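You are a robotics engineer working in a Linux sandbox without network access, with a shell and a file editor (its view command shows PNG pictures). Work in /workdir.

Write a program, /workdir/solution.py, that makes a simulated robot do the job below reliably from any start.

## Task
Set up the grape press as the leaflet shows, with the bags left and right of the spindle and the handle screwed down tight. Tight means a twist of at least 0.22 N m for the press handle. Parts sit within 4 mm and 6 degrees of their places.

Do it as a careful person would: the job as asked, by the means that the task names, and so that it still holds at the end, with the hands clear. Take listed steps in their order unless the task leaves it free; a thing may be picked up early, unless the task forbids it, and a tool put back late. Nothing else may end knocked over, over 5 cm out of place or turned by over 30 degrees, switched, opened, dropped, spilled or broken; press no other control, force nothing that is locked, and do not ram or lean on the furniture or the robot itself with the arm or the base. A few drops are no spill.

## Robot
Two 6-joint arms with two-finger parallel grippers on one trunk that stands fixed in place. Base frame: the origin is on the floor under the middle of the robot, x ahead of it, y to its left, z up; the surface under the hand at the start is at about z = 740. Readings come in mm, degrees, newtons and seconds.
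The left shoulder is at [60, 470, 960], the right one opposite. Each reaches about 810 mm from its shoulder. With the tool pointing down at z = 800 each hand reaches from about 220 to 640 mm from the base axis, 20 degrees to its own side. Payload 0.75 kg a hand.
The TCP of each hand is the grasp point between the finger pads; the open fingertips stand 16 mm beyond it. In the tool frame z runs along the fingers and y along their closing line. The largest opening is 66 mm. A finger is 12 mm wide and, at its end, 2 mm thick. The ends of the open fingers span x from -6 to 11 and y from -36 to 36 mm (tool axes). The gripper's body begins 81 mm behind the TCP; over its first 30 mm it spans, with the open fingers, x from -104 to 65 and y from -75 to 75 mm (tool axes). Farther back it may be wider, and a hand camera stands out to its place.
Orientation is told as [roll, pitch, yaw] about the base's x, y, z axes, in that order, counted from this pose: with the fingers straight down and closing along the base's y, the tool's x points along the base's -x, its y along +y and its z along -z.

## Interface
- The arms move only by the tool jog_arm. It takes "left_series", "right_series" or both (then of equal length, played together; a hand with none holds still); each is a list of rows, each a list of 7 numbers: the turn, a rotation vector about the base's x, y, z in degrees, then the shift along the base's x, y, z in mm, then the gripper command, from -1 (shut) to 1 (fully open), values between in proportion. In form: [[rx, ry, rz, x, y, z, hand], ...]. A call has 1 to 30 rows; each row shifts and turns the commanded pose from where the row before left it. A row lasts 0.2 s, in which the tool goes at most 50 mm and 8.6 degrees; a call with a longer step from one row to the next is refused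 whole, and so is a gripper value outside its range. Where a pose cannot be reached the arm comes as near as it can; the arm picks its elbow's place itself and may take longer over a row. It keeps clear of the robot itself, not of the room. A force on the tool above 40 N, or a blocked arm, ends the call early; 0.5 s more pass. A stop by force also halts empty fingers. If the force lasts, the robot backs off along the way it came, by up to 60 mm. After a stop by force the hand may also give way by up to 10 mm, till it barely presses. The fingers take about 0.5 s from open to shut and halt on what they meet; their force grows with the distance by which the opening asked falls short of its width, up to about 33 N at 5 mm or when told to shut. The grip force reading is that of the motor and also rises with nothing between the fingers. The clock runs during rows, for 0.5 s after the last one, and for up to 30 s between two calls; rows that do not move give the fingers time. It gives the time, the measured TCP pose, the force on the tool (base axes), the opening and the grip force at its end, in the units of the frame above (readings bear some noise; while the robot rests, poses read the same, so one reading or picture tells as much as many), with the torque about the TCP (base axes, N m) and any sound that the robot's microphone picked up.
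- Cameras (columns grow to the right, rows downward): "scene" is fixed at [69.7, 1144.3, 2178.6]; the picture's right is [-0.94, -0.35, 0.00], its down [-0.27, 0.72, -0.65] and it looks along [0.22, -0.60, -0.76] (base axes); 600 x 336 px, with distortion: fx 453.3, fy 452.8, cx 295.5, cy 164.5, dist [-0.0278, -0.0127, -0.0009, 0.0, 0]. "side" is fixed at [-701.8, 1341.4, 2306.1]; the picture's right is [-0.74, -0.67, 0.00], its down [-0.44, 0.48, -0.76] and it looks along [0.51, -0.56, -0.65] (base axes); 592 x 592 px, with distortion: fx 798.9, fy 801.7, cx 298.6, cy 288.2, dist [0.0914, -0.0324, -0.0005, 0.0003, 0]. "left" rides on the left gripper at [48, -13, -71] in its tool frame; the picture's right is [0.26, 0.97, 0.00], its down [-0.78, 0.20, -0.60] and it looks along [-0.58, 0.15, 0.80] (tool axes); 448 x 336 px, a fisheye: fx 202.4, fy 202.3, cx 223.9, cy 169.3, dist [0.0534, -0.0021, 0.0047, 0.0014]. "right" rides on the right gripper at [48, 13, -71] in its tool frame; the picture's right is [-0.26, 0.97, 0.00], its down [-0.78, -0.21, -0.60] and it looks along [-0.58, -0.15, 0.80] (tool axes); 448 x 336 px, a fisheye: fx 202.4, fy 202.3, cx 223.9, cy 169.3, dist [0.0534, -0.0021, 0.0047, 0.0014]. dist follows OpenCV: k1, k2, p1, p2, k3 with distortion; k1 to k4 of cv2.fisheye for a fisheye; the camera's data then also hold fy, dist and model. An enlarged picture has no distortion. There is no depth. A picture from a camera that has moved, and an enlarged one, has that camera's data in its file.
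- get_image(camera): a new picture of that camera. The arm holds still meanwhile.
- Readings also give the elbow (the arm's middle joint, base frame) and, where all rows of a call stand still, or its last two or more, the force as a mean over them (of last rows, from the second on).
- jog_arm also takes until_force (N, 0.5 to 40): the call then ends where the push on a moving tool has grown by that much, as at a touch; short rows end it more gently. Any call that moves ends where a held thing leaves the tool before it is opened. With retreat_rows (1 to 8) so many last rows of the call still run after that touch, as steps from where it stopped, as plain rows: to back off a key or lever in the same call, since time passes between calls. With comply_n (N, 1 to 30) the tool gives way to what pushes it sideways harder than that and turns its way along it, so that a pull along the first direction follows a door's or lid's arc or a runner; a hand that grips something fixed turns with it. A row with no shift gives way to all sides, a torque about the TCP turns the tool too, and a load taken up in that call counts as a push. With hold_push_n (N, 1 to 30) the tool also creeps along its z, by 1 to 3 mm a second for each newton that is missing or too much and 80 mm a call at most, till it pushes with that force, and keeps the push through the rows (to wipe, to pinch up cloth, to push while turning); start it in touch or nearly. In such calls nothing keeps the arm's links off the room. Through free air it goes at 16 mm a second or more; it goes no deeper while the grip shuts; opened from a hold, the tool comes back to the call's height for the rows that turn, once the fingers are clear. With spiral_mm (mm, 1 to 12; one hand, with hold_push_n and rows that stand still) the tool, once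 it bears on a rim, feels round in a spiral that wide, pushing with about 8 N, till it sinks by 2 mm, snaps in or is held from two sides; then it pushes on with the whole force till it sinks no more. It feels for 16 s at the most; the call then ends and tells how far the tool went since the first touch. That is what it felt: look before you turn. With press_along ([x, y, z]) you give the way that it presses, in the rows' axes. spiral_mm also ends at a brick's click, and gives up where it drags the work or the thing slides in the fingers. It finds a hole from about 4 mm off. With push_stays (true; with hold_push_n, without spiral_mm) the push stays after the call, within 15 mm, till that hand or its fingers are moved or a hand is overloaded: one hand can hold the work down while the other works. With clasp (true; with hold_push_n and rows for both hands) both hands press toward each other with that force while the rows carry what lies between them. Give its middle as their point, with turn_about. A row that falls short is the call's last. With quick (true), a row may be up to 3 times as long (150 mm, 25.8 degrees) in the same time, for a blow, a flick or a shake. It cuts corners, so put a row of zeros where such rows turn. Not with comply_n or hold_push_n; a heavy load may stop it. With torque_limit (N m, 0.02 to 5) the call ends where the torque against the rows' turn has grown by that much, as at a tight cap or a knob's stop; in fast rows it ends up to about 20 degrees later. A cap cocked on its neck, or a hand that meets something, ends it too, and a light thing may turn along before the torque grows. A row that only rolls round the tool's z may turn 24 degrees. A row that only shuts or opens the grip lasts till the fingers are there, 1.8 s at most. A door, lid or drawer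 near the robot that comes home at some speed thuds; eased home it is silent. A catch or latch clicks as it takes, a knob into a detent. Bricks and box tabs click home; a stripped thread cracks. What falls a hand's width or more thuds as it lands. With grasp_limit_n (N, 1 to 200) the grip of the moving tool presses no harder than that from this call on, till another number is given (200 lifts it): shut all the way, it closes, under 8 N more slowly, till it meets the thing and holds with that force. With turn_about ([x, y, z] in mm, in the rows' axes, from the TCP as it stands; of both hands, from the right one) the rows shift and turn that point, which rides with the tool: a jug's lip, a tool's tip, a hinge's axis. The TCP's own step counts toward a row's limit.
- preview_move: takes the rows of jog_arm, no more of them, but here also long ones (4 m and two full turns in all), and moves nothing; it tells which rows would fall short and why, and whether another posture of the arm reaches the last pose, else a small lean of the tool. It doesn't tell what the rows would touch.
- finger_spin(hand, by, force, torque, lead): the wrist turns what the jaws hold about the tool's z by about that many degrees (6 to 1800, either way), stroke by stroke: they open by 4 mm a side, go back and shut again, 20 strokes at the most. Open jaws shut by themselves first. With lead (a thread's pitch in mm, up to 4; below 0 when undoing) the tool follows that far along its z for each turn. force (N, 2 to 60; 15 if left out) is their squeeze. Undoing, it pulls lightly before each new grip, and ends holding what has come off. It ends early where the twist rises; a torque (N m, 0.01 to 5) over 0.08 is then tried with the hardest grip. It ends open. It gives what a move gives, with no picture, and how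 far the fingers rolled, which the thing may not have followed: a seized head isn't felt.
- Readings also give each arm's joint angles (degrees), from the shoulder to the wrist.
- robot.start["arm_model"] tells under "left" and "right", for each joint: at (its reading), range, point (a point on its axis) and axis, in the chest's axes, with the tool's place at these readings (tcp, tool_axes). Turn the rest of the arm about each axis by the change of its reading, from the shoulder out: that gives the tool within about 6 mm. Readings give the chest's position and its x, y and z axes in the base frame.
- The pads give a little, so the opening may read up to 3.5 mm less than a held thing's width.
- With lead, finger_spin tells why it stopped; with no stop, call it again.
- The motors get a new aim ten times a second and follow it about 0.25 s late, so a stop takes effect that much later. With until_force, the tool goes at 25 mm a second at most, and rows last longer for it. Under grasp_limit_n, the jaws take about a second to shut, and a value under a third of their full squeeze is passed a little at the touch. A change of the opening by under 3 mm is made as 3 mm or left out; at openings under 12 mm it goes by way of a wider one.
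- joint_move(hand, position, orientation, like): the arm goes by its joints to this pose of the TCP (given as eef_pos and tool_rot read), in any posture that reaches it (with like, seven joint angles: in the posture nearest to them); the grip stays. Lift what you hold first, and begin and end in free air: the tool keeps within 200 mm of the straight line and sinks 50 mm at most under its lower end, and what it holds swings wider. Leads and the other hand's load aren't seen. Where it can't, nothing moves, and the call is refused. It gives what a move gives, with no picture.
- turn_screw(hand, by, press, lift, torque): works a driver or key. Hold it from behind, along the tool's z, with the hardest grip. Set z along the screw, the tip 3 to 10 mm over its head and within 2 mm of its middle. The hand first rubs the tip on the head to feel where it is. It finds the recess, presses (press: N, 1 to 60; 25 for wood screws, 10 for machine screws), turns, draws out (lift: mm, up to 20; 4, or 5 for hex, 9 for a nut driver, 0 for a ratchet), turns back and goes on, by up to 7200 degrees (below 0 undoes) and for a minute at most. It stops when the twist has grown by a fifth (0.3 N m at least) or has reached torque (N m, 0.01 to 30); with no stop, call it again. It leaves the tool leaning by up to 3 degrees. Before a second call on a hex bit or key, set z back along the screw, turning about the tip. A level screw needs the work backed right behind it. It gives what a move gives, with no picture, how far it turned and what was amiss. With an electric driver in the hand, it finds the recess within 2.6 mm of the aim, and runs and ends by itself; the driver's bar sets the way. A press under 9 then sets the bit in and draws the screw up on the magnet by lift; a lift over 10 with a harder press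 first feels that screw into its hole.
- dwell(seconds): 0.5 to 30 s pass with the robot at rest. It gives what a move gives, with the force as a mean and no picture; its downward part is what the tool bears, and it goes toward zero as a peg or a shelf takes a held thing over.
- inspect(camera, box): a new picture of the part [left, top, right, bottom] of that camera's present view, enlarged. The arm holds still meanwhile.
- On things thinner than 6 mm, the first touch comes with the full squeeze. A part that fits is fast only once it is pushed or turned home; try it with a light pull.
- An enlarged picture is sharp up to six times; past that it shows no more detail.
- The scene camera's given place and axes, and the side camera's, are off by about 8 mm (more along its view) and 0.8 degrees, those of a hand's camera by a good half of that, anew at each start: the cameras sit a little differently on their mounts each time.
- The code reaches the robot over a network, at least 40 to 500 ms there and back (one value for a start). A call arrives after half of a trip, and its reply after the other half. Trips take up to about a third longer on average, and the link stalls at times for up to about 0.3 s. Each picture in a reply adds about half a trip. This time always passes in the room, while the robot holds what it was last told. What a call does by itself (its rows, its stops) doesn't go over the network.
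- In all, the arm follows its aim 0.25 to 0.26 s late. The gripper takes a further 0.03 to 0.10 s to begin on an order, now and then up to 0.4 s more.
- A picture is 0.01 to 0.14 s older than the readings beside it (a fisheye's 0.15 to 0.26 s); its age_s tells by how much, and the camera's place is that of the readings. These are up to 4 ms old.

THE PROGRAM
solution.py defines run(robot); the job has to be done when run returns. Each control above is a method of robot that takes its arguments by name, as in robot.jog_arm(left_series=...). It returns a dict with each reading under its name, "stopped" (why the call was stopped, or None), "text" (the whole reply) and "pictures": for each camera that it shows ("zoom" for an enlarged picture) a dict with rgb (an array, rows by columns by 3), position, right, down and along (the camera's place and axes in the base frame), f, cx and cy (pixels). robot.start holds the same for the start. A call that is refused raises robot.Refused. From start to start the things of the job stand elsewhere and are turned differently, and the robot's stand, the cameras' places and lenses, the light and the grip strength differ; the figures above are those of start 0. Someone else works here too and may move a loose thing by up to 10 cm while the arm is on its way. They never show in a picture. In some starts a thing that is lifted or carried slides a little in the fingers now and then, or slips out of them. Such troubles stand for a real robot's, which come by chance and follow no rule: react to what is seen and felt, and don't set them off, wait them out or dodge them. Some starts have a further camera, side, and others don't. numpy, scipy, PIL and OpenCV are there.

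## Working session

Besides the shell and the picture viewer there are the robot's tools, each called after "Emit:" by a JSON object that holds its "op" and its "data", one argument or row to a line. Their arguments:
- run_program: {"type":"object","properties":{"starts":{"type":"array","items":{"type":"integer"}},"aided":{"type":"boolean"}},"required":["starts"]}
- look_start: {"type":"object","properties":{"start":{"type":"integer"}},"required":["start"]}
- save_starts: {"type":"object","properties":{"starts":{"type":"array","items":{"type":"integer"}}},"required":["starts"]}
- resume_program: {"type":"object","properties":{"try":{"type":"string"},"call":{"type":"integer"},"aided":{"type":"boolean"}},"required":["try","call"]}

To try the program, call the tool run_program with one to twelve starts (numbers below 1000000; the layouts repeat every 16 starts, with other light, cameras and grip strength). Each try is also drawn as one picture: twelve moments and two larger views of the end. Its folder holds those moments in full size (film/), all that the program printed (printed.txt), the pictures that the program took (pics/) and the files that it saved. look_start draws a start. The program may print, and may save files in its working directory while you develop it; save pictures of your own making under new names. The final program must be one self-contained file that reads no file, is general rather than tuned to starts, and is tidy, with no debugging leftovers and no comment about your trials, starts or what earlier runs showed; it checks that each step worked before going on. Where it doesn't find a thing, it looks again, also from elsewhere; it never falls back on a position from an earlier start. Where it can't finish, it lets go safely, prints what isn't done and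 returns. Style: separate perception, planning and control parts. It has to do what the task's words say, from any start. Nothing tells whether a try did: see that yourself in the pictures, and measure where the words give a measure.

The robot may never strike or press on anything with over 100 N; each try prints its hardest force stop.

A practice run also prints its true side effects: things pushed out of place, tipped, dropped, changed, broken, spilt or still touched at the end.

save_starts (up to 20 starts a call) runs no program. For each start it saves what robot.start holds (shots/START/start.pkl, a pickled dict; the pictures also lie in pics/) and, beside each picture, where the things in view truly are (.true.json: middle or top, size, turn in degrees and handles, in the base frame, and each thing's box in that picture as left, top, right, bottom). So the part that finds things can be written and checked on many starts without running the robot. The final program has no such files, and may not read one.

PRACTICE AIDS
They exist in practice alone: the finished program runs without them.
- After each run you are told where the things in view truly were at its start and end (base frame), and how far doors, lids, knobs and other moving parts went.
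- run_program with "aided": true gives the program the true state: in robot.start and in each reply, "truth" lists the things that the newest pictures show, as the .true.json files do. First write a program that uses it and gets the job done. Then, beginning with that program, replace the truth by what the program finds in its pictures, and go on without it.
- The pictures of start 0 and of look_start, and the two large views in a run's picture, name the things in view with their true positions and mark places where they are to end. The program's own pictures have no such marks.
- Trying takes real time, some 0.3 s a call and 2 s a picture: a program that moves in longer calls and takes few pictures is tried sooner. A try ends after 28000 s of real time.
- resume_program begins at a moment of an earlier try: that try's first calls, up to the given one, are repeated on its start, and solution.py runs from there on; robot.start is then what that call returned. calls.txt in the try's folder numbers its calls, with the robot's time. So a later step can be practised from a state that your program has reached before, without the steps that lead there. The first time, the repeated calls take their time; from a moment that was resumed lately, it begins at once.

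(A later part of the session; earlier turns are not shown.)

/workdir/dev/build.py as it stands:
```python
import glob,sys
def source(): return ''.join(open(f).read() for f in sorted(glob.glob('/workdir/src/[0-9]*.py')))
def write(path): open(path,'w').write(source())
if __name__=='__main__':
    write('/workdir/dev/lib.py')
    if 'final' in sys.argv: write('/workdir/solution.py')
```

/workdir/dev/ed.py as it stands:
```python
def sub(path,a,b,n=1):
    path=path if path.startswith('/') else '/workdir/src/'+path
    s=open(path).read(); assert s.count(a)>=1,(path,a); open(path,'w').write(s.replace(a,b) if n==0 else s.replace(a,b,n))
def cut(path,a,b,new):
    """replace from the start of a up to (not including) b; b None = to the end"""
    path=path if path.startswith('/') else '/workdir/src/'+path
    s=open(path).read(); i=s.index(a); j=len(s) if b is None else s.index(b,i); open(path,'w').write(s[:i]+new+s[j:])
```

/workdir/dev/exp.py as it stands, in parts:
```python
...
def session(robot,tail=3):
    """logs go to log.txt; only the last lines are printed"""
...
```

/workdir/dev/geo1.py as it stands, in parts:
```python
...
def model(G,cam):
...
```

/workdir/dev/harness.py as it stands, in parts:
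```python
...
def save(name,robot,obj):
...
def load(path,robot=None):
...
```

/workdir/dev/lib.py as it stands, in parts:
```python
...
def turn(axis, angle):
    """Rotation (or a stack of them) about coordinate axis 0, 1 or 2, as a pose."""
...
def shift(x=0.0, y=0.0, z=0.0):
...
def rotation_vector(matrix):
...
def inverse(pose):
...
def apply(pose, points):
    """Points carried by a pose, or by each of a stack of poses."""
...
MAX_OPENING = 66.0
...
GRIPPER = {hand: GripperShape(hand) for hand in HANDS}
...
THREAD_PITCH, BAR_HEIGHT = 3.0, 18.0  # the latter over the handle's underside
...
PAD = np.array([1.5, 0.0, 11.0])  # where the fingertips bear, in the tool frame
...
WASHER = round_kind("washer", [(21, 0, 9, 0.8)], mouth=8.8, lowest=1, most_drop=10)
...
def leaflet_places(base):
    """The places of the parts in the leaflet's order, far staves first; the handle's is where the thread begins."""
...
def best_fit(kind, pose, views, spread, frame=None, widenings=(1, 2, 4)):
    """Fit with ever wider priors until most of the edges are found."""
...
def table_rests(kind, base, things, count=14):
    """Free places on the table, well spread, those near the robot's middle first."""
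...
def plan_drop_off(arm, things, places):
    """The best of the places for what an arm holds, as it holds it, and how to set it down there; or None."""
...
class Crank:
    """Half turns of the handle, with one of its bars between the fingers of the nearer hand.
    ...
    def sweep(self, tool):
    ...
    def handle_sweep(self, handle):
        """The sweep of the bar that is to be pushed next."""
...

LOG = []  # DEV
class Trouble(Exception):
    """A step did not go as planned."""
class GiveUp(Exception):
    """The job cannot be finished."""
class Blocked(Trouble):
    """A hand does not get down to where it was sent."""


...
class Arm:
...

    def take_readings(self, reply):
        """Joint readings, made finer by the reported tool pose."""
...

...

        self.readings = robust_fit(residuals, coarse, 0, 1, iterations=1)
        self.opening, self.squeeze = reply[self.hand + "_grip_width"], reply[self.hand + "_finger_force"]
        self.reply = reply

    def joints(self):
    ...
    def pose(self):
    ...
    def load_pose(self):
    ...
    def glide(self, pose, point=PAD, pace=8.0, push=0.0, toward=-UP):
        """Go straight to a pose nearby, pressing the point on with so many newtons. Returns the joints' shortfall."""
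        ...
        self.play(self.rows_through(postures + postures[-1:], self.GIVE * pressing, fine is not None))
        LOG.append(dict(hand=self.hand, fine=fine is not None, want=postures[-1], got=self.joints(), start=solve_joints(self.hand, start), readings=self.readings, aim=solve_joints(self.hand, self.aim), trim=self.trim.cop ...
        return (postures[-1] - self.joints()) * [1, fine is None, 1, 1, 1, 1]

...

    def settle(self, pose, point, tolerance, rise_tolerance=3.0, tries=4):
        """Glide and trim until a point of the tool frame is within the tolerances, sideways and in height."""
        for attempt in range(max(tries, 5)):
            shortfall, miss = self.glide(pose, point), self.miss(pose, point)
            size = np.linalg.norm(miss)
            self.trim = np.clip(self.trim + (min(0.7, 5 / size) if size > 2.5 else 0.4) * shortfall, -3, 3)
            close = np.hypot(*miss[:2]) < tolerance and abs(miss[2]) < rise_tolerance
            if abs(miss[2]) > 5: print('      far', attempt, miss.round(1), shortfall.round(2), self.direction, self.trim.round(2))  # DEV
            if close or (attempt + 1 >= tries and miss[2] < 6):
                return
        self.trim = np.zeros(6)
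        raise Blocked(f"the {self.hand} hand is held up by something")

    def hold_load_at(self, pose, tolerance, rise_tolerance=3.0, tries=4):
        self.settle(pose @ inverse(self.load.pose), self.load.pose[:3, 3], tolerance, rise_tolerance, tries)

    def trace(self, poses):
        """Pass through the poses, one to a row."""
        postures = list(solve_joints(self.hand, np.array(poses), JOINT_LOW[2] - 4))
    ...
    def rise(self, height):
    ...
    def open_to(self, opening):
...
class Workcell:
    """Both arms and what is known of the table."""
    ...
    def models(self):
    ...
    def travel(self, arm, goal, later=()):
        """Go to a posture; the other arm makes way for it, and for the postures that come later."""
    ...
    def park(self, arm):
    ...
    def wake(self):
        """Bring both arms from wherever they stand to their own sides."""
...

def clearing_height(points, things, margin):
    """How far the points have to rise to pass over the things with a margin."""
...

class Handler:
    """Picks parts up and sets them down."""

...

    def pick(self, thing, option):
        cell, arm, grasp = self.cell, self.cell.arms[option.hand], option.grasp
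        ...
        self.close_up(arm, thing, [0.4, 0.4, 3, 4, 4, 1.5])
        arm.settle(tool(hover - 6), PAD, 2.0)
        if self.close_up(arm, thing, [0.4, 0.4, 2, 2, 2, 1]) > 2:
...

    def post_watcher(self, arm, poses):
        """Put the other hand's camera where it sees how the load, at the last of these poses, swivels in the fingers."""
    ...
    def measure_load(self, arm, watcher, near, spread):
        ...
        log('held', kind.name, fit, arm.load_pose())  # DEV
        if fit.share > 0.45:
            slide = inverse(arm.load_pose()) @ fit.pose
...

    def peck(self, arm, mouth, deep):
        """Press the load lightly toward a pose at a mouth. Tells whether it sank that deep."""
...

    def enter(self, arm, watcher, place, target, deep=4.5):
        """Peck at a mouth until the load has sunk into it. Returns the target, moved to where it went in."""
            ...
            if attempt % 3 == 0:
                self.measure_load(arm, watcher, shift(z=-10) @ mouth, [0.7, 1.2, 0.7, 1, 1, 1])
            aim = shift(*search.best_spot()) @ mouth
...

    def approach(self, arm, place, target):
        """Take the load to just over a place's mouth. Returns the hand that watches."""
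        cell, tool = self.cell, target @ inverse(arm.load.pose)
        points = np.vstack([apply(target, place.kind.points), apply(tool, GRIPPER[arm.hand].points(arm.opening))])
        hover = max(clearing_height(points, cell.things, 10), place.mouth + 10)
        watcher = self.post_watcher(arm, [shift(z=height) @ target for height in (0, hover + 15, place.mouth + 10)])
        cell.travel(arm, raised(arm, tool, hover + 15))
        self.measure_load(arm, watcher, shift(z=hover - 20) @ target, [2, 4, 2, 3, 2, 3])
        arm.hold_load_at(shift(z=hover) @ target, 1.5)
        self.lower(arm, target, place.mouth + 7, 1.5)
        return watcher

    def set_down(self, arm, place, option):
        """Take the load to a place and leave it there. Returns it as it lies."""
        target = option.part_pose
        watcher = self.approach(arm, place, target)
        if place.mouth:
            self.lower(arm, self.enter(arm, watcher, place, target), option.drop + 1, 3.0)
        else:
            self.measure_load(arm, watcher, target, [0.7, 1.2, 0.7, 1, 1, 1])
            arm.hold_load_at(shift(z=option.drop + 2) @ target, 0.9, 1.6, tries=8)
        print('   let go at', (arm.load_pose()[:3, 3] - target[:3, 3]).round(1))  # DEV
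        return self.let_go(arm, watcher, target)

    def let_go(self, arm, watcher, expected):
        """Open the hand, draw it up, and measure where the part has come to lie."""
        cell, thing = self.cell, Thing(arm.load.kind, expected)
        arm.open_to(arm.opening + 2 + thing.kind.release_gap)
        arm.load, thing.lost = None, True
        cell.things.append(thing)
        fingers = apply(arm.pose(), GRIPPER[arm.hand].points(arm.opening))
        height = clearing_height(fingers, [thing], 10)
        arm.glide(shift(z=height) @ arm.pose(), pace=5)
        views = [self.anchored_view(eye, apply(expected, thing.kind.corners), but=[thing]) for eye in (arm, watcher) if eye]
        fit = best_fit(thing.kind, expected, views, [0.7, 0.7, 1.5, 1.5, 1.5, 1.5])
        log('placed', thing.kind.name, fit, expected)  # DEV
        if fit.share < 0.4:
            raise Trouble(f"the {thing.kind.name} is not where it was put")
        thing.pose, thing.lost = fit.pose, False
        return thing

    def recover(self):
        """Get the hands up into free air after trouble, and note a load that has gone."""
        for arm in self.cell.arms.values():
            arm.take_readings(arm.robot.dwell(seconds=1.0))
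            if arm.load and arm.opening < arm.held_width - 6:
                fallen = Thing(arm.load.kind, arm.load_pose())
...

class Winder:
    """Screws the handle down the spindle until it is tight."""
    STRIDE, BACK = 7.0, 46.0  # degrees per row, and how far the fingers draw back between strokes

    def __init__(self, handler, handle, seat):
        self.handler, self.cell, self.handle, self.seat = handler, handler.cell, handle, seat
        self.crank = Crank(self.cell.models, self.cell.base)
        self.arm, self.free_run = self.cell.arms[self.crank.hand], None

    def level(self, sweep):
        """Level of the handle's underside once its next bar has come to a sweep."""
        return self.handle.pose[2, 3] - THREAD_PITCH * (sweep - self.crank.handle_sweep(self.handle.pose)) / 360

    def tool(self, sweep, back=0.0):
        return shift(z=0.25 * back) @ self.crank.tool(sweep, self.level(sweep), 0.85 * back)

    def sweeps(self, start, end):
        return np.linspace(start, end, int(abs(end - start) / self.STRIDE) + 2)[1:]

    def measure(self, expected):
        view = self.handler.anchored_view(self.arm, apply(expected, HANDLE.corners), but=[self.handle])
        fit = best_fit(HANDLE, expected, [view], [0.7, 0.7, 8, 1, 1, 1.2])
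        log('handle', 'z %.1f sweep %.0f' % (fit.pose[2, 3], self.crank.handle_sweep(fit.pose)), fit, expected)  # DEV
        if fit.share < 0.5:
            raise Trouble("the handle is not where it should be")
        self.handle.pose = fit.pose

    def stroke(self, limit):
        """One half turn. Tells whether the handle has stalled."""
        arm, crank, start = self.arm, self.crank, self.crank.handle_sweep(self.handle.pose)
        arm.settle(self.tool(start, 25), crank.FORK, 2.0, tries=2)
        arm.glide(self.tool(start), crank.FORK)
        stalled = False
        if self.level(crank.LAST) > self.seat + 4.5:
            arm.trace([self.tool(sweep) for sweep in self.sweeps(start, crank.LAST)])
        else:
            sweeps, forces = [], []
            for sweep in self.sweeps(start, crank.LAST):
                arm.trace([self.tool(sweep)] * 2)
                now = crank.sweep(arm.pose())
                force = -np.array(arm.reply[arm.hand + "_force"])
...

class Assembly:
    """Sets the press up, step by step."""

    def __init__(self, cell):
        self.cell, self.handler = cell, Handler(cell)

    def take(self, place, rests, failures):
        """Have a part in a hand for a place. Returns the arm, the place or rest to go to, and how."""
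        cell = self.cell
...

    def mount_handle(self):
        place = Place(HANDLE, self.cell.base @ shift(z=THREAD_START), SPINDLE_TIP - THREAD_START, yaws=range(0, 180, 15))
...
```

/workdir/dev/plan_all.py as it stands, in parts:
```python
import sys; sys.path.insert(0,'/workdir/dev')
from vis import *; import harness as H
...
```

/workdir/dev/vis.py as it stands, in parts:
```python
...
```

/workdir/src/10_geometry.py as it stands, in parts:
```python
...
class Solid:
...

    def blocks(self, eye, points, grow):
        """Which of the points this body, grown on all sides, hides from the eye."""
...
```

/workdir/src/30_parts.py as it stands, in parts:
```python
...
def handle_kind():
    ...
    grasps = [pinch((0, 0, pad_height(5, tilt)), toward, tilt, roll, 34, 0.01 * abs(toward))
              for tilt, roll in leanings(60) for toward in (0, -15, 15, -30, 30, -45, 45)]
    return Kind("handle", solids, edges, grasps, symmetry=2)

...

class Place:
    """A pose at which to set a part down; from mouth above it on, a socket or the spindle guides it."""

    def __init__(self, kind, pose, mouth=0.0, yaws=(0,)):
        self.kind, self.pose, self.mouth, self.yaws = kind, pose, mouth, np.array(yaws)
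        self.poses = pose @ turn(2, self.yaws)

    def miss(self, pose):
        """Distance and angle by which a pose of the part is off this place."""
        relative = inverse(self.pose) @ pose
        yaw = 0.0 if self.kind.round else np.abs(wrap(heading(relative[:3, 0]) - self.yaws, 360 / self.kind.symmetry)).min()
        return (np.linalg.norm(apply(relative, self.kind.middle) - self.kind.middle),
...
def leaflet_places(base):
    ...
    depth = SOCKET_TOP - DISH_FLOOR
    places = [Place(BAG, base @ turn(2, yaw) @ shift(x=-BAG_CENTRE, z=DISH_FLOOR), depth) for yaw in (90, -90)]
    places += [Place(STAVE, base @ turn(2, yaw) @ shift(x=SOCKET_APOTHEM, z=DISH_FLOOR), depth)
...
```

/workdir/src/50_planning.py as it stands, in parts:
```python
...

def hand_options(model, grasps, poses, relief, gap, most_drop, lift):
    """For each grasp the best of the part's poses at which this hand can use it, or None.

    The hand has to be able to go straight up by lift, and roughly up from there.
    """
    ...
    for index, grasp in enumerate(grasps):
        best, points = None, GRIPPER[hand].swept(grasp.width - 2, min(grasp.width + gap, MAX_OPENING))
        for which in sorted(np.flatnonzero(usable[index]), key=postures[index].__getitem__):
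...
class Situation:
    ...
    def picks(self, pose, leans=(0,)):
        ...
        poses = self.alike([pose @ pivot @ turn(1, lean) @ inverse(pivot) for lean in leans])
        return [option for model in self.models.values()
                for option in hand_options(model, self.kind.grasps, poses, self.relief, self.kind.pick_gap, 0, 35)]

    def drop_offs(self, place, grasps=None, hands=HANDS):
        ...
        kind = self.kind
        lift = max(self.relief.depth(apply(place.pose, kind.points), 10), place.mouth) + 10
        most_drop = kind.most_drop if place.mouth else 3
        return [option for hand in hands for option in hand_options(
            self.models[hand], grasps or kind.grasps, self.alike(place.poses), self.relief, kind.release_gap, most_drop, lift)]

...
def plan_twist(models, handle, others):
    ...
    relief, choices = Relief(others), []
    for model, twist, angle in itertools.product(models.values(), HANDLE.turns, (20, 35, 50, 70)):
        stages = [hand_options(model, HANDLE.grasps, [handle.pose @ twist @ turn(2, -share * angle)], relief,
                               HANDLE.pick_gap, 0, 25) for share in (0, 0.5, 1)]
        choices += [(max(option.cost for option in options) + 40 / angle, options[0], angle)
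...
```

```bash
cd /workdir && cat > /tmp/e2.py <<'EOF'
import sys; sys.path.insert(0,'/workdir/dev')
from ed import *
cut('30_parts.py','class Place:','    def miss','''class Place:
    """A pose at which to set a part down. From mouth above it on, a socket or the spindle leaves little room.

    On the way down to the mouth the part keeps aside, along its own x.
    """

    def __init__(self, kind, pose, mouth=0.0, aside=0.0, yaws=(0,)):
        self.kind, self.pose, self.mouth, self.yaws = kind, pose, mouth, np.array(yaws)
        self.poses, self.detour = pose @ turn(2, self.yaws), shift(*aside * pose[:3, 0])

''')
sub('30_parts.py','z=DISH_FLOOR), depth) for yaw in (90, -90)]','z=DISH_FLOOR), depth, aside=20) for yaw in (90, -90)]')
sub('50_planning.py','self.relief.depth(apply(place.pose, kind.points), 10), place.mouth) + 10','self.relief.depth(apply(place.detour @ place.pose, kind.points), 4), place.mouth) + 10')
EOF
python3 /tmp/e2.py && python3 dev/build.py && (python3 dev/plan_all.py 0 1 2 3 4 5 6 7 > /tmp/p1.txt 2>&1 &  python3 dev/plan_all.py 8 9 10 11 12 13 14 15 > /tmp/p2.txt 2>&1; wait); cat /tmp/p1.txt /tmp/p2.txt | sed 's/ [lr][0-9][0-9]\/.*//'
```

```text
0 (510, 50) 74 0ba:Rt0w45d0c0.2/0.5e86,76>Lt30w44d0c0.7/1.5e63,74 | 1ba:Rt20w45d0c0.4/0.9e59,101>Lt30w42d3c1.5/2.4e61,56 | 3st:Lt10w10d0c0.2/0.3e116,56>Rt40w10d0c0.4/0.8e62,57
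1 (560, -50) 39 1ba:Rt5w45d0c0.3/0.6e57,84>Rt20w42d0c1.4/2.2e92,50 | 2st:Rt75w42d10c2.5/3.7e68,58 | 3st:Lt50w10d0c0.6/1.1e129,54>Rt35w10d0c0.4/0.7e68,59 | 5st:Lt45w10d0c0.6/1.2e135,49>Rt25w10d0c0.3/0.6e59,59
2 (510, -50) 27 2st:Lt35w10d0c0.4/0.8e86,56>Rt55w10d0c0.8/1.4e94,49 | 3st:Lt35w10d0c0.4/0.8e81,56>Rt25w10d0c0.3/0.5e74,62
3 (560, 0) 36 0ba:Rt55w42d0c2.2/4.0e146,40 | 2st:Lt75w42d15c4.2/5.2e91,34 | 3st:Lt30w10d0c0.5/0.9e69,47>Rt40w10d0c0.5/0.9e60,54
4 (560, -50) 11 2st:Rt75w42d10c2.5/3.9e71,58 | 3st:Lt55w10d0c0.6/1.2e136,58>Rt35w10d0c0.4/0.7e68,59 | 5st:Lt30w42d0c0.7/1.3e106,54>Rt30w10d0c0.3/0.6e59,64
5 (560, -50) 11 2st:Rt75w42d10c2.5/4.8e44,58 | 3st:Lt50w10d0c0.6/1.2e138,54>Rt35w10d0c0.4/0.7e68,59 | 5st:Lt30w42d0c0.7/1.3e115,54>Rt30w10d0c0.3/0.6e59,64
6 (560, 0) 38 0ba:Rt55w42d0c2.2/3.4e81,39 | 2st:Lt75w42d15c4.2/5.3e114,34 | 3st:Lt35w10d0c0.4/0.8e87,54>Rt40w10d0c0.5/0.9e60,54 | 5st:Lt35w10d0c0.4/0.8e117,54>Rt40w10d0c0.4/0.8e61,61
7 (560, -100) 29 2st:Rt75w42d10c2.3/3.7e60,73 | 3st:Lt40w42d0c0.8/1.5e117,53>Rt25w10d0c0.3/0.6e66,54 | 5st:Lt40w42d0c0.8/1.5e110,53>Rt20w10d0c0.2/0.5e58,65 | 9st:Lt55w10d15c2.9/3.5e110,39 | 12sp:Lt25w52d0c0.3/0.6e61,76>Rt30w52d0c0.3/0.6e78,59 | 13sp:Lt35w52d0c0.4/1.0e59,87>Rt30w52d0c0.3/0.6e78,59
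8 (510, -100) 15 3st:Lt50w10d0c0.6/1.1e110,56>Rt15w10d0c0.2/0.3e76,57 | 5st:Lt50w10d0c0.6/1.1e86,56>Rt0w10d0c0.1/0.1e62,55 | 8st:Lt50w10d0c0.6/1.1e95,56>Rt10w10d0c0.2/0.3e72,55
9 (510, -150) 16 12sp:Lt0w52d0c0.0/0.0e111,63>Rt10w52d0c0.2/0.3e74,55 | 13sp:Lt15w52d0c0.2/0.4e59,76>Rt10w52d0c0.2/0.3e74,55 | 14wa:Lt20w42d0c0.2/0.5e62,82>Rt10w42d0c0.2/0.3e77,56
10 (510, -50) 37 1ba:Rt25w45d0c0.5/1.1e63,110>Rt20w42d0c1.2/2.0e77,66 | 3st:Lt35w10d0c0.4/0.8e106,56>Rt25w10d0c0.3/0.5e74,62 | 5st:Lt35w10d0c0.4/0.8e112,56>Rt15w10d0c0.2/0.3e65,62
11 (560, 0) 39 0ba:Rt60w42d0c2.1/3.3e132,44 | 2st:Lt75w42d15c4.2/5.2e95,34 | 3st:Lt30w10d0c0.5/0.9e66,47>Rt40w10d0c0.5/0.9e60,54 | 5st:Lt30w10d0c0.5/0.9e62,47>Rt40w10d0c0.4/0.8e61,61
12 (510, -150) 16 7st:Rt30w42d0c0.6/1.3e54,98>Rt0w10d0c0.0/0.0e74,77 | 9st:Rt50w42d11c2.0/3.2e58,109 | 12sp:Lt10w52d0c0.1/0.2e69,70>Rt10w52d0c0.2/0.3e76,55 | 13sp:Lt25w52d0c0.3/0.6e66,80>Rt10w52d0c0.2/0.3e74,55 | 14wa:Lt30w42d0c0.3/0.8e61,80>Rt10w42d0c0.2/0.3e86,56
13 (510, -50) 12 5st:Lt35w10d0c0.4/0.8e114,56>Rt15w10d0c0.2/0.3e65,62
14 (510, 50) 71 0ba:Lt45w44d0c0.9/3.0e39,85 | 1ba:Rt0w45d0c0.2/3.7e45,67LEAN>Lt30w42d3c1.5/2.4e72,56 | 3st:Lt10w10d0c0.2/0.3e126,56>Rt40w10d0c0.4/0.8e62,57
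15 (560, -100) 48 1ba:Rt30w42d3c1.5/3.2e41,75 | 2st:Lt65w10d0c1.1/1.7e120,49>Rt65w10d0c2.0/2.7e91,35 | 3st:Lt40w42d0c0.8/1.5e94,53>Rt25w10d0c0.3/0.6e66,54 | 5st:Lt40w42d0c0.8/1.5e81,53>Rt20w10d0c0.2/0.5e58,65 | 9st:Lt55w10d15c2.9/3.5e74,39 | 12sp:Lt0w52d0c0.0/0.0e106,79>Rt30w52d0c0.3/0.6e74,59 | 13sp:Lt20w52d0c0.2/0.5e60,78>Rt30w52d0c0.3/0.6e78,59 | 14wa:Lt45w42d0c0.5/1.9e48,92>Rt30w42d0c0.3/0.6e79,59
```

```bash
cd /workdir && grep -e TRUTH -e 'handle z' runs/024_start9/printed.txt | cut -c1-90; grep -h 'held ' runs/025_*/printed.txt | awk '$3=="share"{k=$2; s=$4; n[k]++; if(!(k in m)||s<m[k])m[k]=s; if(s<0.6)c[k]++} END{for(k in n)print k,n[k],m[k],c[k]}'; cat > /tmp/e3.py <<'EOF'
import sys; sys.path.insert(0,'/workdir/dev')
from ed import *
sub('10_geometry.py','''    def blocks(self''','''    def clearance(self, points):
        """At least this far the nearest of the points lies outside."""
        return (points @ self.planes[:, :3].T + self.planes[:, 3]).max(1).min()

    def blocks(self''')
sub('30_parts.py','''(0, -15, 15, -30, 30, -45, 45)]
''','''range(-50, 51, 10)]
    fingers = GRIPPER["left"].points(34)
    grasps = [grasp for grasp in grasps if min(solid.clearance(apply(grasp.pose, fingers)) for solid in solids[1:]) > 1.5]
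''')
sub('50_planning.py','def hand_options(model, grasps, poses, relief, gap, most_drop, lift):','def hand_options(model, grasps, poses, relief, gaps, most_drop, lift):')
sub('50_planning.py','    The hand has to be able to go straight up by lift, and roughly up from there.','    The fingers need room between two gaps. The hand has to go straight up by lift, and roughly up from there.')
sub('50_planning.py','swept(grasp.width - 2, min(grasp.width + gap, MAX_OPENING))','swept(*np.minimum(np.add(grasp.width, gaps), MAX_OPENING))')
sub('50_planning.py','''        return [option for model in self.models.values()
                for option in hand_options(model, self.kind.grasps, poses, self.relief, self.kind.pick_gap, 0, 35)]''','''        relief, gaps = Relief(self.others + [Thing(self.kind, pose)]), [self.kind.pick_gap] * 2
        return [option for model in self.models.values()
                for option in hand_options(model, self.kind.grasps, poses, relief, gaps, 0, 35)]''')
sub('50_planning.py','''        most_drop = kind.most_drop if place.mouth else 3
''','''        most_drop, gaps = kind.most_drop if place.mouth else 3, (-2, kind.release_gap)
''')
sub('50_planning.py','self.relief, kind.release_gap, most_drop, lift)]','self.relief, gaps, most_drop, lift)]')
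sub('50_planning.py','HANDLE.pick_gap, 0, 25)','(0, HANDLE.pick_gap), 0, 25)')
sub('50_planning.py','(20, 35, 50, 70)','(12, 30, 50, 70)')
EOF
python3 /tmp/e3.py && python3 dev/build.py && cat > /tmp/a4.py <<'EOF'
import sys; sys.path.insert(0,'/workdir/dev')
from vis import *; import harness as H
from offline import *
c=H.load('011_start0/cal'); M=c.models
import collections
d=collections.defaultdict(list)
for g in HANDLE.grasps: d[round(angle_between(g.pose[:3,2],-UP))].append(round(abs(wrap(heading(g.pose[:3,1])-90,180))))
print({k:max(v) for k,v in d.items()})
for s in (3,1,7,2,8,9):
    base,th=layout(s); t=Thing(HANDLE,base); tw=[]; t0=time.time()
    for yaw in range(0,180,12):
        t.pose=base@shift(z=197)@turn(2,yaw); op,a=plan_twist(M,t,th[:2]); tw.append('%s%d/%d e%d'%(op.hand[0],angle_between(op.grasp.pose[:3,2],-UP),a,solve_joints(op.hand,op.tool())[2]) if op else 'NONE')
    print(BASES[s],round(time.time()-t0),' '.join(tw))
EOF
python3 /tmp/a4.py
```

```text
   TRUTH [('press handle', [510.0, -150.0, 962.0], 30.0, 0)]
   handle z 948.0 sweep 5 share 0.78 n 268 d [-0.4  0.2  0.7] [-0.1  0.5 -0. ] doubt [0.5 
   handle z 946.9 sweep -90 share 0.71 n 215 d [-0.4 -0.5 -0.4] [-0.1  0.3  3.6] doubt [0.
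   handle z 945.5 sweep -90 share 0.74 n 230 d [-0.1 -0.1  0.1] [-0.2  0.3  3.2] doubt [0.
   handle z 944.0 sweep -91 share 0.71 n 213 d [-0.1 -0.1  0.1] [-0.1  0.1  3.7] doubt [0.
   handle z 942.6 sweep -91 share 0.69 n 215 d [-0.   0.   0.1] [-0.1  0.2  3.7] doubt [0.
   handle z 942.5 sweep -90 share 0.71 n 236 d [-0.1  0.1 -0.1] [ 0.2  0.1 -0.8] doubt [0.
   TRUTH [('press handle', [510.0, -150.0, 957.0], 126.0, 0)]
   handle z 941.0 sweep -90 share 0.70 n 211 d [-0.  -0.1  0.1] [-0.1 -0.1  4.1] doubt [0.
   TRUTH [('press handle', [510.0, -150.0, 956.0], -54.0, 0)]
   handle z 939.7 sweep -92 share 0.73 n 228 d [ 0.1 -0.1  0.2] [0.  0.1 4.1] doubt [0.5 0
   TRUTH [('press handle', [510.0, -150.0, 954.0], 127.0, 0)]
bag 59 0.52 2
board 12 0.07 2
hoop 148 0.29 3
stave 209 0.75 
{0: 40, 5: 40, 10: 40, 15: 40, 20: 40, 25: 30, 30: 30, 35: 30, 40: 20, 45: 20, 50: 20, 55: 10, 60: 10}
(560, 0) 5 l50/50 e49 l50/70 e46 r50/30 e64 r50/50 e62 r50/50 e63 r50/50 e62 r50/50 e53 r50/50 e51 r50/50 e49 l50/30 e63 l50/30 e64 l50/50 e61 l50/50 e61 l50/50 e59 l50/50 e51
(560, -50) 5 r50/30 e72 r45/30 e70 r45/50 e71 r45/50 e68 r45/50 e68 r45/70 e61 r45/70 e60 r45/70 e58 r45/70 e57 r50/70 e49 l50/30 e47 l55/30 e54 l55/30 e53 l55/30 e46 l55/50 e44
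(560, -100) 7 r40/30 e74 r35/50 e69 r40/50 e75 r45/70 e79 r40/70 e73 r40/70 e71 r35/70 e59 r40/70 e55 r40/70 e62 r45/70 e56 r35/70 e43 l60/12 e41 r35/12 e54 l60/30 e35 r50/30 e78
(510, -50) 8 l50/50 e52 r35/50 e72 r40/50 e78 r40/50 e78 r40/70 e73 r45/70 e82 r40/70 e71 r40/70 e63 r45/70 e58 r40/70 e60 r45/70 e53 l50/50 e58 l50/50 e56 l50/50 e55 l50/50 e54
(510, -100) 9 r35/50 e82 r35/50 e82 r35/70 e81 r30/70 e75 r30/70 e74 r30/70 e74 r25/70 e64 r30/70 e64 r35/70 e60 r35/70 e58 r35/70 e56 r35/70 e55 l55/30 e48 r35/30 e75 r30/30 e75
(510, -150) 14 r20/70 e74 r20/70 e74 r25/70 e80 r25/70 e80 r20/70 e73 r15/70 e65 r15/70 e62 r15/70 e59 r20/70 e59 r20/70 e58 r25/70 e60 r25/70 e59 r20/70 e54 r20/50 e72 r25/50 e79
```

```bash
cd /workdir && cat > /tmp/e4.py <<'EOF'
import sys; sys.path.insert(0,'/workdir/dev')
from ed import *
sub('30_parts.py','''        self.poses, self.detour = pose @ turn(2, self.yaws), shift(*aside * pose[:3, 0])
''','''        self.poses, self.detour = pose @ turn(2, self.yaws), shift(*aside * pose[:3, 0])
        self.snug = mouth > 0 and not aside
''')
# control
cut('60_control.py','    def settle(self','    def hold_load_at','''    def settle(self, pose, point, tolerance, rise_tolerance=3.0, tries=4):
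        """Glide and trim until a point of the tool frame is within the tolerances, sideways and in height."""
        for attempt in range(tries + 3):
            shortfall, miss = self.glide(pose, point), self.miss(pose, point)
            size, aside = np.linalg.norm(miss), np.hypot(*miss[:2])
            if abs(miss[2]) > 5: print('      far', attempt, miss.round(1), shortfall.round(2), self.direction, self.trim.round(2), self.force)  # DEV
            if miss[2] > rise_tolerance and self.force[2] > 16:
                break
            self.trim = np.clip(self.trim + (min(0.7, 5 / size) if size > 2.5 else 0.4) * shortfall, -2, 2)
            if aside < tolerance and abs(miss[2]) < rise_tolerance:
                return
            if attempt + 1 >= tries and aside < tolerance + 4 and abs(miss[2]) < rise_tolerance + 3:
                return
        self.trim = np.zeros(6)
        self.rise(1)
        raise Blocked(f"the {self.hand} hand is held up by something")

''')
sub('60_control.py','''        self.opening, self.squeeze = reply[self.hand + "_grip_width"], reply[self.hand + "_finger_force"]
        self.reply = reply
''','''        self.opening, self.force, self.moment = (reply[f"{self.hand}_{name}"] for name in ("grip_width", "force", "moment"))
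''')
sub('60_control.py','step=step, load=','step=step, force=self.force, moment=self.moment, load=')
sub('60_control.py','"""A hand does not get down to where it was sent."""','"""A hand does not get to where it was sent."""')
# handling
cut('75_handling.py','    def pick(self','    def post_watcher','''    def grip(self, thing, option):
        """Shut a hand on a part where it lies. Returns the arm and the part's pose in its tool frame."""
        cell, arm, grasp = self.cell, self.cell.arms[option.hand], option.grasp
        twist, opening = inverse(thing.pose) @ option.part_pose, min(grasp.width + thing.kind.pick_gap, MAX_OPENING)

        def tool(height):
            return shift(z=height) @ thing.pose @ twist @ grasp.pose

        arm.open_to(opening)
        hover = clearing_height(apply(tool(0), GRIPPER[arm.hand].points(opening)), cell.things, 12)
        cell.travel(arm, raised(arm, tool(hover + 15)), [raised(arm, tool(0))])
        self.close_up(arm, thing, [0.4, 0.4, 3, 4, 4, 1.5])
        arm.settle(tool(min(hover - 6, 30)), PAD, 2.0)
        if self.close_up(arm, thing, [0.4, 0.4, 2, 2, 2, 1]) > 2:
            arm.settle(tool(min(hover - 6, 30)), PAD, 2.0)
        arm.settle(tool(6), PAD, 1.2)
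        arm.settle(tool(0), PAD, 1.2, 1.5, tries=3)
        print('   at grasp', arm.miss(tool(0), PAD).round(1))  # DEV
        arm.open_to(0)
        print('   shut', arm.opening, 'for', round(grasp.width, 1), arm.miss(tool(0), PAD).round(1))  # DEV
        askew = angle_between(twist[:3, 2], UP) > 1
        if not grasp.width - 7 < arm.opening < grasp.width + (9 if askew else 4):
            arm.open_to(opening)
            raise Trouble(f"the fingers did not shut on the {thing.kind.name}")
        held = inverse(arm.pose()) @ thing.pose @ twist
        held[1, 3] = inverse(grasp.pose)[1, 3]
        return arm, held

    def pick(self, thing, option):
        thing.lost = True
        arm, held = self.grip(thing, option)
        self.cell.things.remove(thing)
        arm.load, arm.held_width = Thing(thing.kind, held), arm.opening
        arm.rise(30)

''')
sub('75_handling.py','arm.settle(tool(min(hover - 6, 30)), PAD, 2.0)','arm.settle(tool(hover - 6), PAD, 2.0)',0)
cut('75_handling.py','        if fit.share > 0.45:','    def peck','''        if fit.share < 0.4:
            fit = best_fit(kind, arm.load_pose(), views, [8, 14, 5, 6, 4, 6], arm.pose() @ shift(*PAD), (1, 1, 2))
        if fit.share < 0.4:
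            raise Trouble(f"the {kind.name} is not seen in the hand")
        slide = inverse(arm.load_pose()) @ fit.pose
        arm.load.pose = inverse(arm.pose()) @ fit.pose
        if angle_between(slide[:3, 2], UP) > 8 or np.linalg.norm(apply(slide, kind.middle) - kind.middle) > 11:
            raise Trouble(f"the {kind.name} has slid in the fingers")

''')
sub('75_handling.py','def enter(self, arm, watcher, place, target, deep=4.5):','def enter(self, arm, watcher, place, target, deep):')
cut('75_handling.py','    def approach(','    def recover','''    def approach(self, arm, place, target):
        """Take the load to just over a place's mouth. Returns the hand that watches."""
        cell, entry = self.cell, place.detour @ target
        tool = entry @ inverse(arm.load.pose)
        points = np.vstack([apply(entry, place.kind.points), apply(tool, GRIPPER[arm.hand].points(arm.opening))])
        hover = max(clearing_height(points, cell.things, 10), place.mouth + 10)
        watcher = self.post_watcher(arm, [target, shift(z=hover + 15) @ entry, shift(z=place.mouth + 10) @ target])
        cell.travel(arm, raised(arm, tool, hover + 15))
        self.measure_load(arm, watcher, shift(z=hover - 20) @ entry, [2, 4, 2, 3, 2, 3])
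        arm.hold_load_at(shift(z=reachable_height(arm, entry @ inverse(arm.load.pose), place.mouth + 10, hover)) @ entry, 1.5)
        self.lower(arm, entry, place.mouth + 7, 1.5)
        return watcher

    def insert(self, arm, watcher, place, target, drop):
        """Put the load into a socket or onto the spindle, and take it down until it may be let go."""
        guided = self.enter(arm, watcher, place, target, min(4.5, place.mouth - drop - 2))
        try:
            self.lower(arm, guided, drop + 1, 3.0)
        except Blocked:
            if arm.load_pose()[2, 3] - target[2, 3] > place.kind.most_drop + 1:
                raise

    def stand(self, arm, watcher, place, target, drop):
        """Take the load down to a place that does not guide it."""
        if place.mouth:
            self.measure_load(arm, watcher, shift(z=place.mouth) @ target, SETTLED)
            arm.hold_load_at(shift(z=place.mouth + 7) @ target, 1.2)
            self.lower(arm, target, drop + 7, 1.2)
        self.measure_load(arm, watcher, target, SETTLED)
        arm.hold_load_at(shift(z=drop + 2) @ target, 0.9, 1.6, tries=8)

    def set_down(self, arm, place, option):
        """Take the load to a place and leave it there. Returns it as it lies."""
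        target = option.part_pose
        watcher = self.approach(arm, place, target)
        (self.insert if place.snug else self.stand)(arm, watcher, place, target, option.drop)
        print('   let go at', (arm.load_pose()[:3, 3] - target[:3, 3]).round(1))  # DEV
        thing = Thing(place.kind, target)
        arm.load, thing.lost = None, True
        self.cell.things.append(thing)
        self.release(arm, thing)
        self.check(thing, filter(None, (arm, watcher)), [0.7, 0.7, 1.5, 1.5, 1.5, 1.5])
        return thing

    def release(self, arm, thing):
        """Open the hand and draw it up until the fingers are above the part."""
        arm.open_to(arm.opening + 2 + thing.kind.release_gap)
        height = clearing_height(apply(arm.pose(), GRIPPER[arm.hand].points(arm.opening)), [thing], 10)
        arm.glide(shift(z=height) @ arm.pose(), pace=5)

    def check(self, thing, eyes, spread):
        """Measure, against the base, where a part has come to lie."""
        views = [self.anchored_view(eye, apply(thing.pose, thing.kind.corners), but=[thing]) for eye in eyes]
        fit = best_fit(thing.kind, thing.pose, views, spread)
        log('placed', thing.kind.name, fit, thing.pose)  # DEV
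        if fit.share < 0.4:
            raise Trouble(f"the {thing.kind.name} is not where it was put")
        thing.pose, thing.lost = fit.pose, False

''')
sub('75_handling.py','mouth, [0.7, 1.2, 0.7, 1, 1, 1])','mouth, SETTLED)')
sub('75_handling.py','''def clearing_height''','''def reachable_height(arm, pose, low, high):
    """The greatest height over a tool pose, between two, that is well within reach."""
    heights = np.linspace(low, high, 20)
    within = arm.model.room(solve_joints(arm.hand, np.array([shift(z=height) @ pose for height in heights]))) > 1
    return heights[within].max(initial=low)


def clearing_height''')
sub('75_handling.py','''class Handler:
''','''SETTLED = [0.7, 1.2, 0.7, 1, 1, 1]  # how far a load may have moved in the hand since it was last measured


class Handler:
''')
open('/workdir/src/77_winding.py','w').write('''

class Winder:
    """Screws the handle down: half turns with a bar between the fingers, then short turns by the hub."""
    STRIDE, BACK = 7.0, 46.0  # degrees per row, and how far the fingers draw back between strokes
    TIGHT = 0.45  # N m as read, which includes up to 0.15 N m of the wrist's friction

    def __init__(self, handler, handle, seat):
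        self.handler, self.cell, self.handle, self.seat = handler, handler.cell, handle, seat
        self.crank = Crank(self.cell.models, self.cell.base)
        self.arm = self.cell.arms[self.crank.hand]

    def screwed(self, angle):
        """The handle's pose after so many more degrees."""
        return shift(z=-THREAD_PITCH * angle / 360) @ self.handle.pose @ turn(2, -angle)

    def angle_left(self):
        """Degrees to go until the handle meets the washer."""
        return 360 * (self.handle.pose[2, 3] - self.seat) / THREAD_PITCH

    def fork(self, sweep, back=0.0):
        level = self.screwed(sweep - self.crank.handle_sweep(self.handle.pose))[2, 3]
        return shift(z=0.25 * back) @ self.crank.tool(sweep, level, 0.85 * back)

    def sweeps(self, start, end):
        return np.linspace(start, end, int(abs(end - start) / self.STRIDE) + 2)[1:]

    def stroke(self, most):
        """Up to half a turn with the fork."""
        arm, crank, start = self.arm, self.crank, self.crank.handle_sweep(self.handle.pose)
        arm.settle(self.fork(start, 25), crank.FORK, 2.0, tries=2)
        arm.glide(self.fork(start), crank.FORK)
        arm.trace([self.fork(sweep) for sweep in self.sweeps(start, min(crank.LAST, start + most + 8))])
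        end = crank.sweep(arm.pose())
        expected = self.screwed(end - 8 - start)
        arm.trace([self.fork(end - 6, back) for back in (0, 0, 10, 22, 34, self.BACK)]
                  + [self.fork(sweep, self.BACK) for sweep in self.sweeps(end - 6, crank.handle_sweep(expected))])
        self.handle.pose = expected
        self.handler.check(self.handle, [arm], [0.7, 0.7, 8, 1, 1, 1.2])
        print('   handle z %.1f sweep %.0f yaw %.0f' % (self.handle.pose[2, 3], crank.handle_sweep(self.handle.pose), heading(self.handle.pose[:, 0])))  # DEV

    def run_down(self):
        """Crank until the handle is just over the washer."""
        arm, crank = self.arm, self.crank
        arm.open_to(crank.OPENING)
        later = [raised(arm, self.fork(sweep)) for sweep in self.sweeps(crank.FIRST, crank.LAST)]
        self.cell.travel(arm, raised(arm, self.fork(crank.handle_sweep(self.handle.pose), self.BACK + 10)), later)
        self.handler.check(self.handle, [arm], [0.7, 0.7, 8, 1, 1, 1.2])
        for _ in range(12):
            if self.angle_left() < 70:
                return
            self.stroke(self.angle_left() - 20)
        raise Trouble("the handle does not go down")

    def twist(self):
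        """Turn the handle a little by its hub, which leaves no side force on the press. Returns the twist it took."""
        option, angle = plan_twist(self.cell.models, self.handle, self.cell.others(self.handle))
        if option is None:
            raise GiveUp("no hand can take hold of the handle's hub")
        print('twist', option.hand, round(angle_between(option.grasp.pose[:3, 2], -UP)), angle, 'call', self.arm.robot.n)  # DEV
        arm, held = self.handler.grip(self.handle, option)
        grasp, turned, twist = inverse(self.handle.pose) @ arm.pose(), 0.0, 0.0
        while turned < angle and twist < self.TIGHT:
            turned = min(angle, turned + (8 if twist < 0.18 else 4))
            arm.trace([self.screwed(turned) @ grasp] * 3)
            twist = arm.moment[2]
            print('    turned %.0f got %.1f' % (turned, -rotation_vector(arm.pose() @ inverse(self.handle.pose @ grasp))[2]), arm.moment, arm.force, arm.miss(self.screwed(turned) @ grasp, PAD).round(1))  # DEV
            if arm.robot.truth: arm.robot.get_image(camera=arm.hand); print('      truth', [(t['centre'], t['yaw'], t.get('tilt')) for t in arm.robot.truth if 'handle' in t['name'] or 'bag' in t['name']])  # DEV
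        turned = -rotation_vector(arm.pose() @ inverse(self.handle.pose @ grasp))[2]
        arm.trace([self.screwed(turned) @ grasp])
        self.handle.pose = self.screwed(turned)
        self.handler.release(arm, self.handle)
        return twist

    def tighten(self):
        """Returns the twist with which the handle ends."""
        if self.angle_left() > 70:
            self.run_down()
        for _ in range(14):
            twist = self.twist()
            if twist >= self.TIGHT:
                return twist
        raise Trouble("the handle does not get tight")
''')
cut('80_task.py','class Assembly','    def take','''class Assembly:
    """Sets the press up, step by step."""

    def __init__(self, cell):
        self.cell, self.handler = cell, Handler(cell)
        self.done = []  # the things in their places, in the leaflet's order

''')
cut('80_task.py','    def mount_handle',None,'''    def screw_down(self, handle, washer):
        winder = Winder(self.handler, handle, washer.pose[2, 3] + WASHER.height)
        for _ in range(4):
            try:
                self.handler.recover()
                print(f"The handle is tight: it took a twist of {winder.tighten():.2f} N m.")
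                return
            except Trouble as trouble:
                print(f"Trying again: {trouble}.")
        raise GiveUp("the handle is not screwed down tight")

    def build(self):
        places = leaflet_places(self.cell.base)
        for index, place in list(enumerate(places))[len(self.done):]:
            print('==', index)  # DEV
            self.done.append(self.install(place, lambda: self.rests(place.kind, places[index + 1:])))
            CHECKPOINT(f'done{index}', self)  # DEV
        self.screw_down(self.done[-1], self.done[-2])

    def withdraw(self):
        """Put down whatever a hand still holds, and take both arms out of the way."""
        cell = self.cell
        for arm in sorted(cell.arms.values(), key=lambda arm: not arm.load):
            for attempt in range(4):
                try:
                    if attempt:
                        self.handler.recover()
                    plan = arm.load and plan_drop_off(arm, cell.things, table_rests(arm.load.kind, cell.base, cell.things))
                    if plan:
                        self.handler.set_down(arm, *plan)
                    cell.park(arm)
                    break
                except Trouble as trouble:
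                    print(f"While withdrawing: {trouble}.")


def run(robot):
    cell = Workcell(robot)
    assembly = Assembly(cell)
    try:
        cell.wake()
        cell.calibrate_arms()
        cell.survey()
        CHECKPOINT('survey', assembly)  # DEV
        assembly.build()
        print("The press is set up.")
    except (Trouble, GiveUp, robot.Refused) as reason:
        print(f"Not done: {reason}.")
    assembly.withdraw()
''')
sub('60_control.py','LOG = []  # DEV','LOG = []  # DEV\nCHECKPOINT = lambda name, thing: None  # DEV')
EOF
python3 /tmp/e4.py && cat > dev/build.py <<'EOF'
import glob,sys
def source(): return ''.join(open(f).read() for f in sorted(glob.glob('/workdir/src/[0-9]*.py')))
if __name__=='__main__':
    open('/workdir/dev/lib.py','w').write(source())
    if 'final' in sys.argv: open('/workdir/solution.py','w').write(''.join(l for l in source().splitlines(True) if not l.rstrip().endswith('# DEV')))
EOF
python3 dev/build.py && cat >> dev/exp.py <<'EOF'
def checkpoints(robot):
    lib.CHECKPOINT=lambda name,a: H.save(name,robot,a)
def full(robot):
    with session(robot) as robot:
        checkpoints(robot); lib.run(robot)
def resume(robot,path,fix=None):
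    with session(robot) as robot:
        checkpoints(robot); a=H.load(path,robot)
        if isinstance(a,Workcell):
            c=a; a=Assembly(c); a.done=[t for t in c.things if t.in_place]
        if fix: fix(a)
        try: a.build(); print('The press is set up.')
        except (Trouble,GiveUp) as e: print('Not done',e)
        a.withdraw()
EOF
cat > solution.py <<'EOF'
import sys
sys.path.insert(0, '/workdir/dev')
from exp import *
def run(robot):
    with session(robot) as robot:
        c=H.load('024_start9/wound',robot)
        t=[t for t in c.things if t.kind is HANDLE][0]; a=Assembly(c)
        a.screw_down(t,[t for t in c.things if t.kind is WASHER][0])
        a.withdraw()
EOF
python3 -m pyflakes dev/lib.py 2>/dev/null; python3 -c "
import sys; sys.path.insert(0,'dev'); import exp"
```

```text
(no output)
```

Emit:
{"op": "resume_program", "data": {
  "try": "024_start9",
  "call": 680,
  "aided": true
}}

```text
start 9: the program ran to its end; ended at 1201 s after 104 calls; force stops 0; side effects: none; picture: runs/027_start9/film.png
truly, at the start (base frame, mm): oak stave middle [338.0, 201.0, 803.0], turned -91.0 degrees; oak stave middle [337.0, 157.0, 803.0], turned -91.0 degrees; oak stave middle [335.0, 113.0, 803.0], turned -91.0 degrees; oak stave middle [334.0, 69.0, 803.0], turned -91.0 degrees; oak stave middle [418.0, 199.0, 803.0], turned -91.0 degrees; oak stave middle [417.0, 155.0, 803.0], turned -91.0 degrees; oak stave middle [415.0, 111.0, 803.0], turned -91.0 degrees; oak stave middle [414.0, 67.0, 803.0], turned -91.0 degrees; iron hoop middle [612.0, -571.0, 751.0], turned -156.0 degrees; grape bag middle [433.0, -377.0, 775.0], turned 127.0 degrees; grape bag middle [545.0, -377.0, 775.0], turned -16.0 degrees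; pressing board middle [406.0, -519.0, 755.0], turned -78.0 degrees; spacer block middle [625.0, 249.0, 752.0], turned 61.0 degrees; spacer block middle [400.0, 281.0, 752.0], turned -90.0 degrees; thrust washer middle [559.0, 107.0, 744.0], turned -54.0 degrees; press handle middle [311.0, -102.0, 753.0], turned 99.0 degrees
truly, at the end (base frame, mm): oak stave middle [338.0, 201.0, 803.0], turned -91.0 degrees; oak stave middle [337.0, 157.0, 803.0], turned -91.0 degrees; oak stave middle [335.0, 113.0, 803.0], turned -91.0 degrees; oak stave middle [334.0, 69.0, 803.0], turned -91.0 degrees; oak stave middle [418.0, 199.0, 803.0], turned -91.0 degrees; oak stave middle [417.0, 155.0, 803.0], turned -91.0 degrees; oak stave middle [415.0, 111.0, 803.0], turned -91.0 degrees; oak stave middle [414.0, 67.0, 803.0], turned -91.0 degrees; iron hoop middle [612.0, -571.0, 751.0], turned -156.0 degrees; grape bag middle [510.0, -181.0, 815.0], turned -89.0 degrees; grape bag middle [511.0, -120.0, 815.0], turned 90.0 degrees; pressing board middle [509.0, -150.0, 865.0], turned -154.0 degrees; spacer block middle [511.0, -150.0, 916.0], turned 90.0 degrees; spacer block middle [510.0, -149.0, 892.0], turned 62.0 degrees; thrust washer middle [510.0, -149.0, 932.0], turned -101.0 degrees; press handle middle [510.0, -150.0, 950.0], turned 8.0 degrees
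      truth [([510.0, -181.0, 815.0], -89.0, 0), ([511.0, -120.0, 815.0], 90.0, 0), ([510.0, -150.0, 950.0], 8.0, 0)]
The handle is tight: it took a twist of 0.61 N m.
wall 289 cpu 7 MB 185 {'dwell': (11, 10), 'jog_arm': (62, 229), 'inspect': (14, 16), 'get_image': (17, 28)}
```

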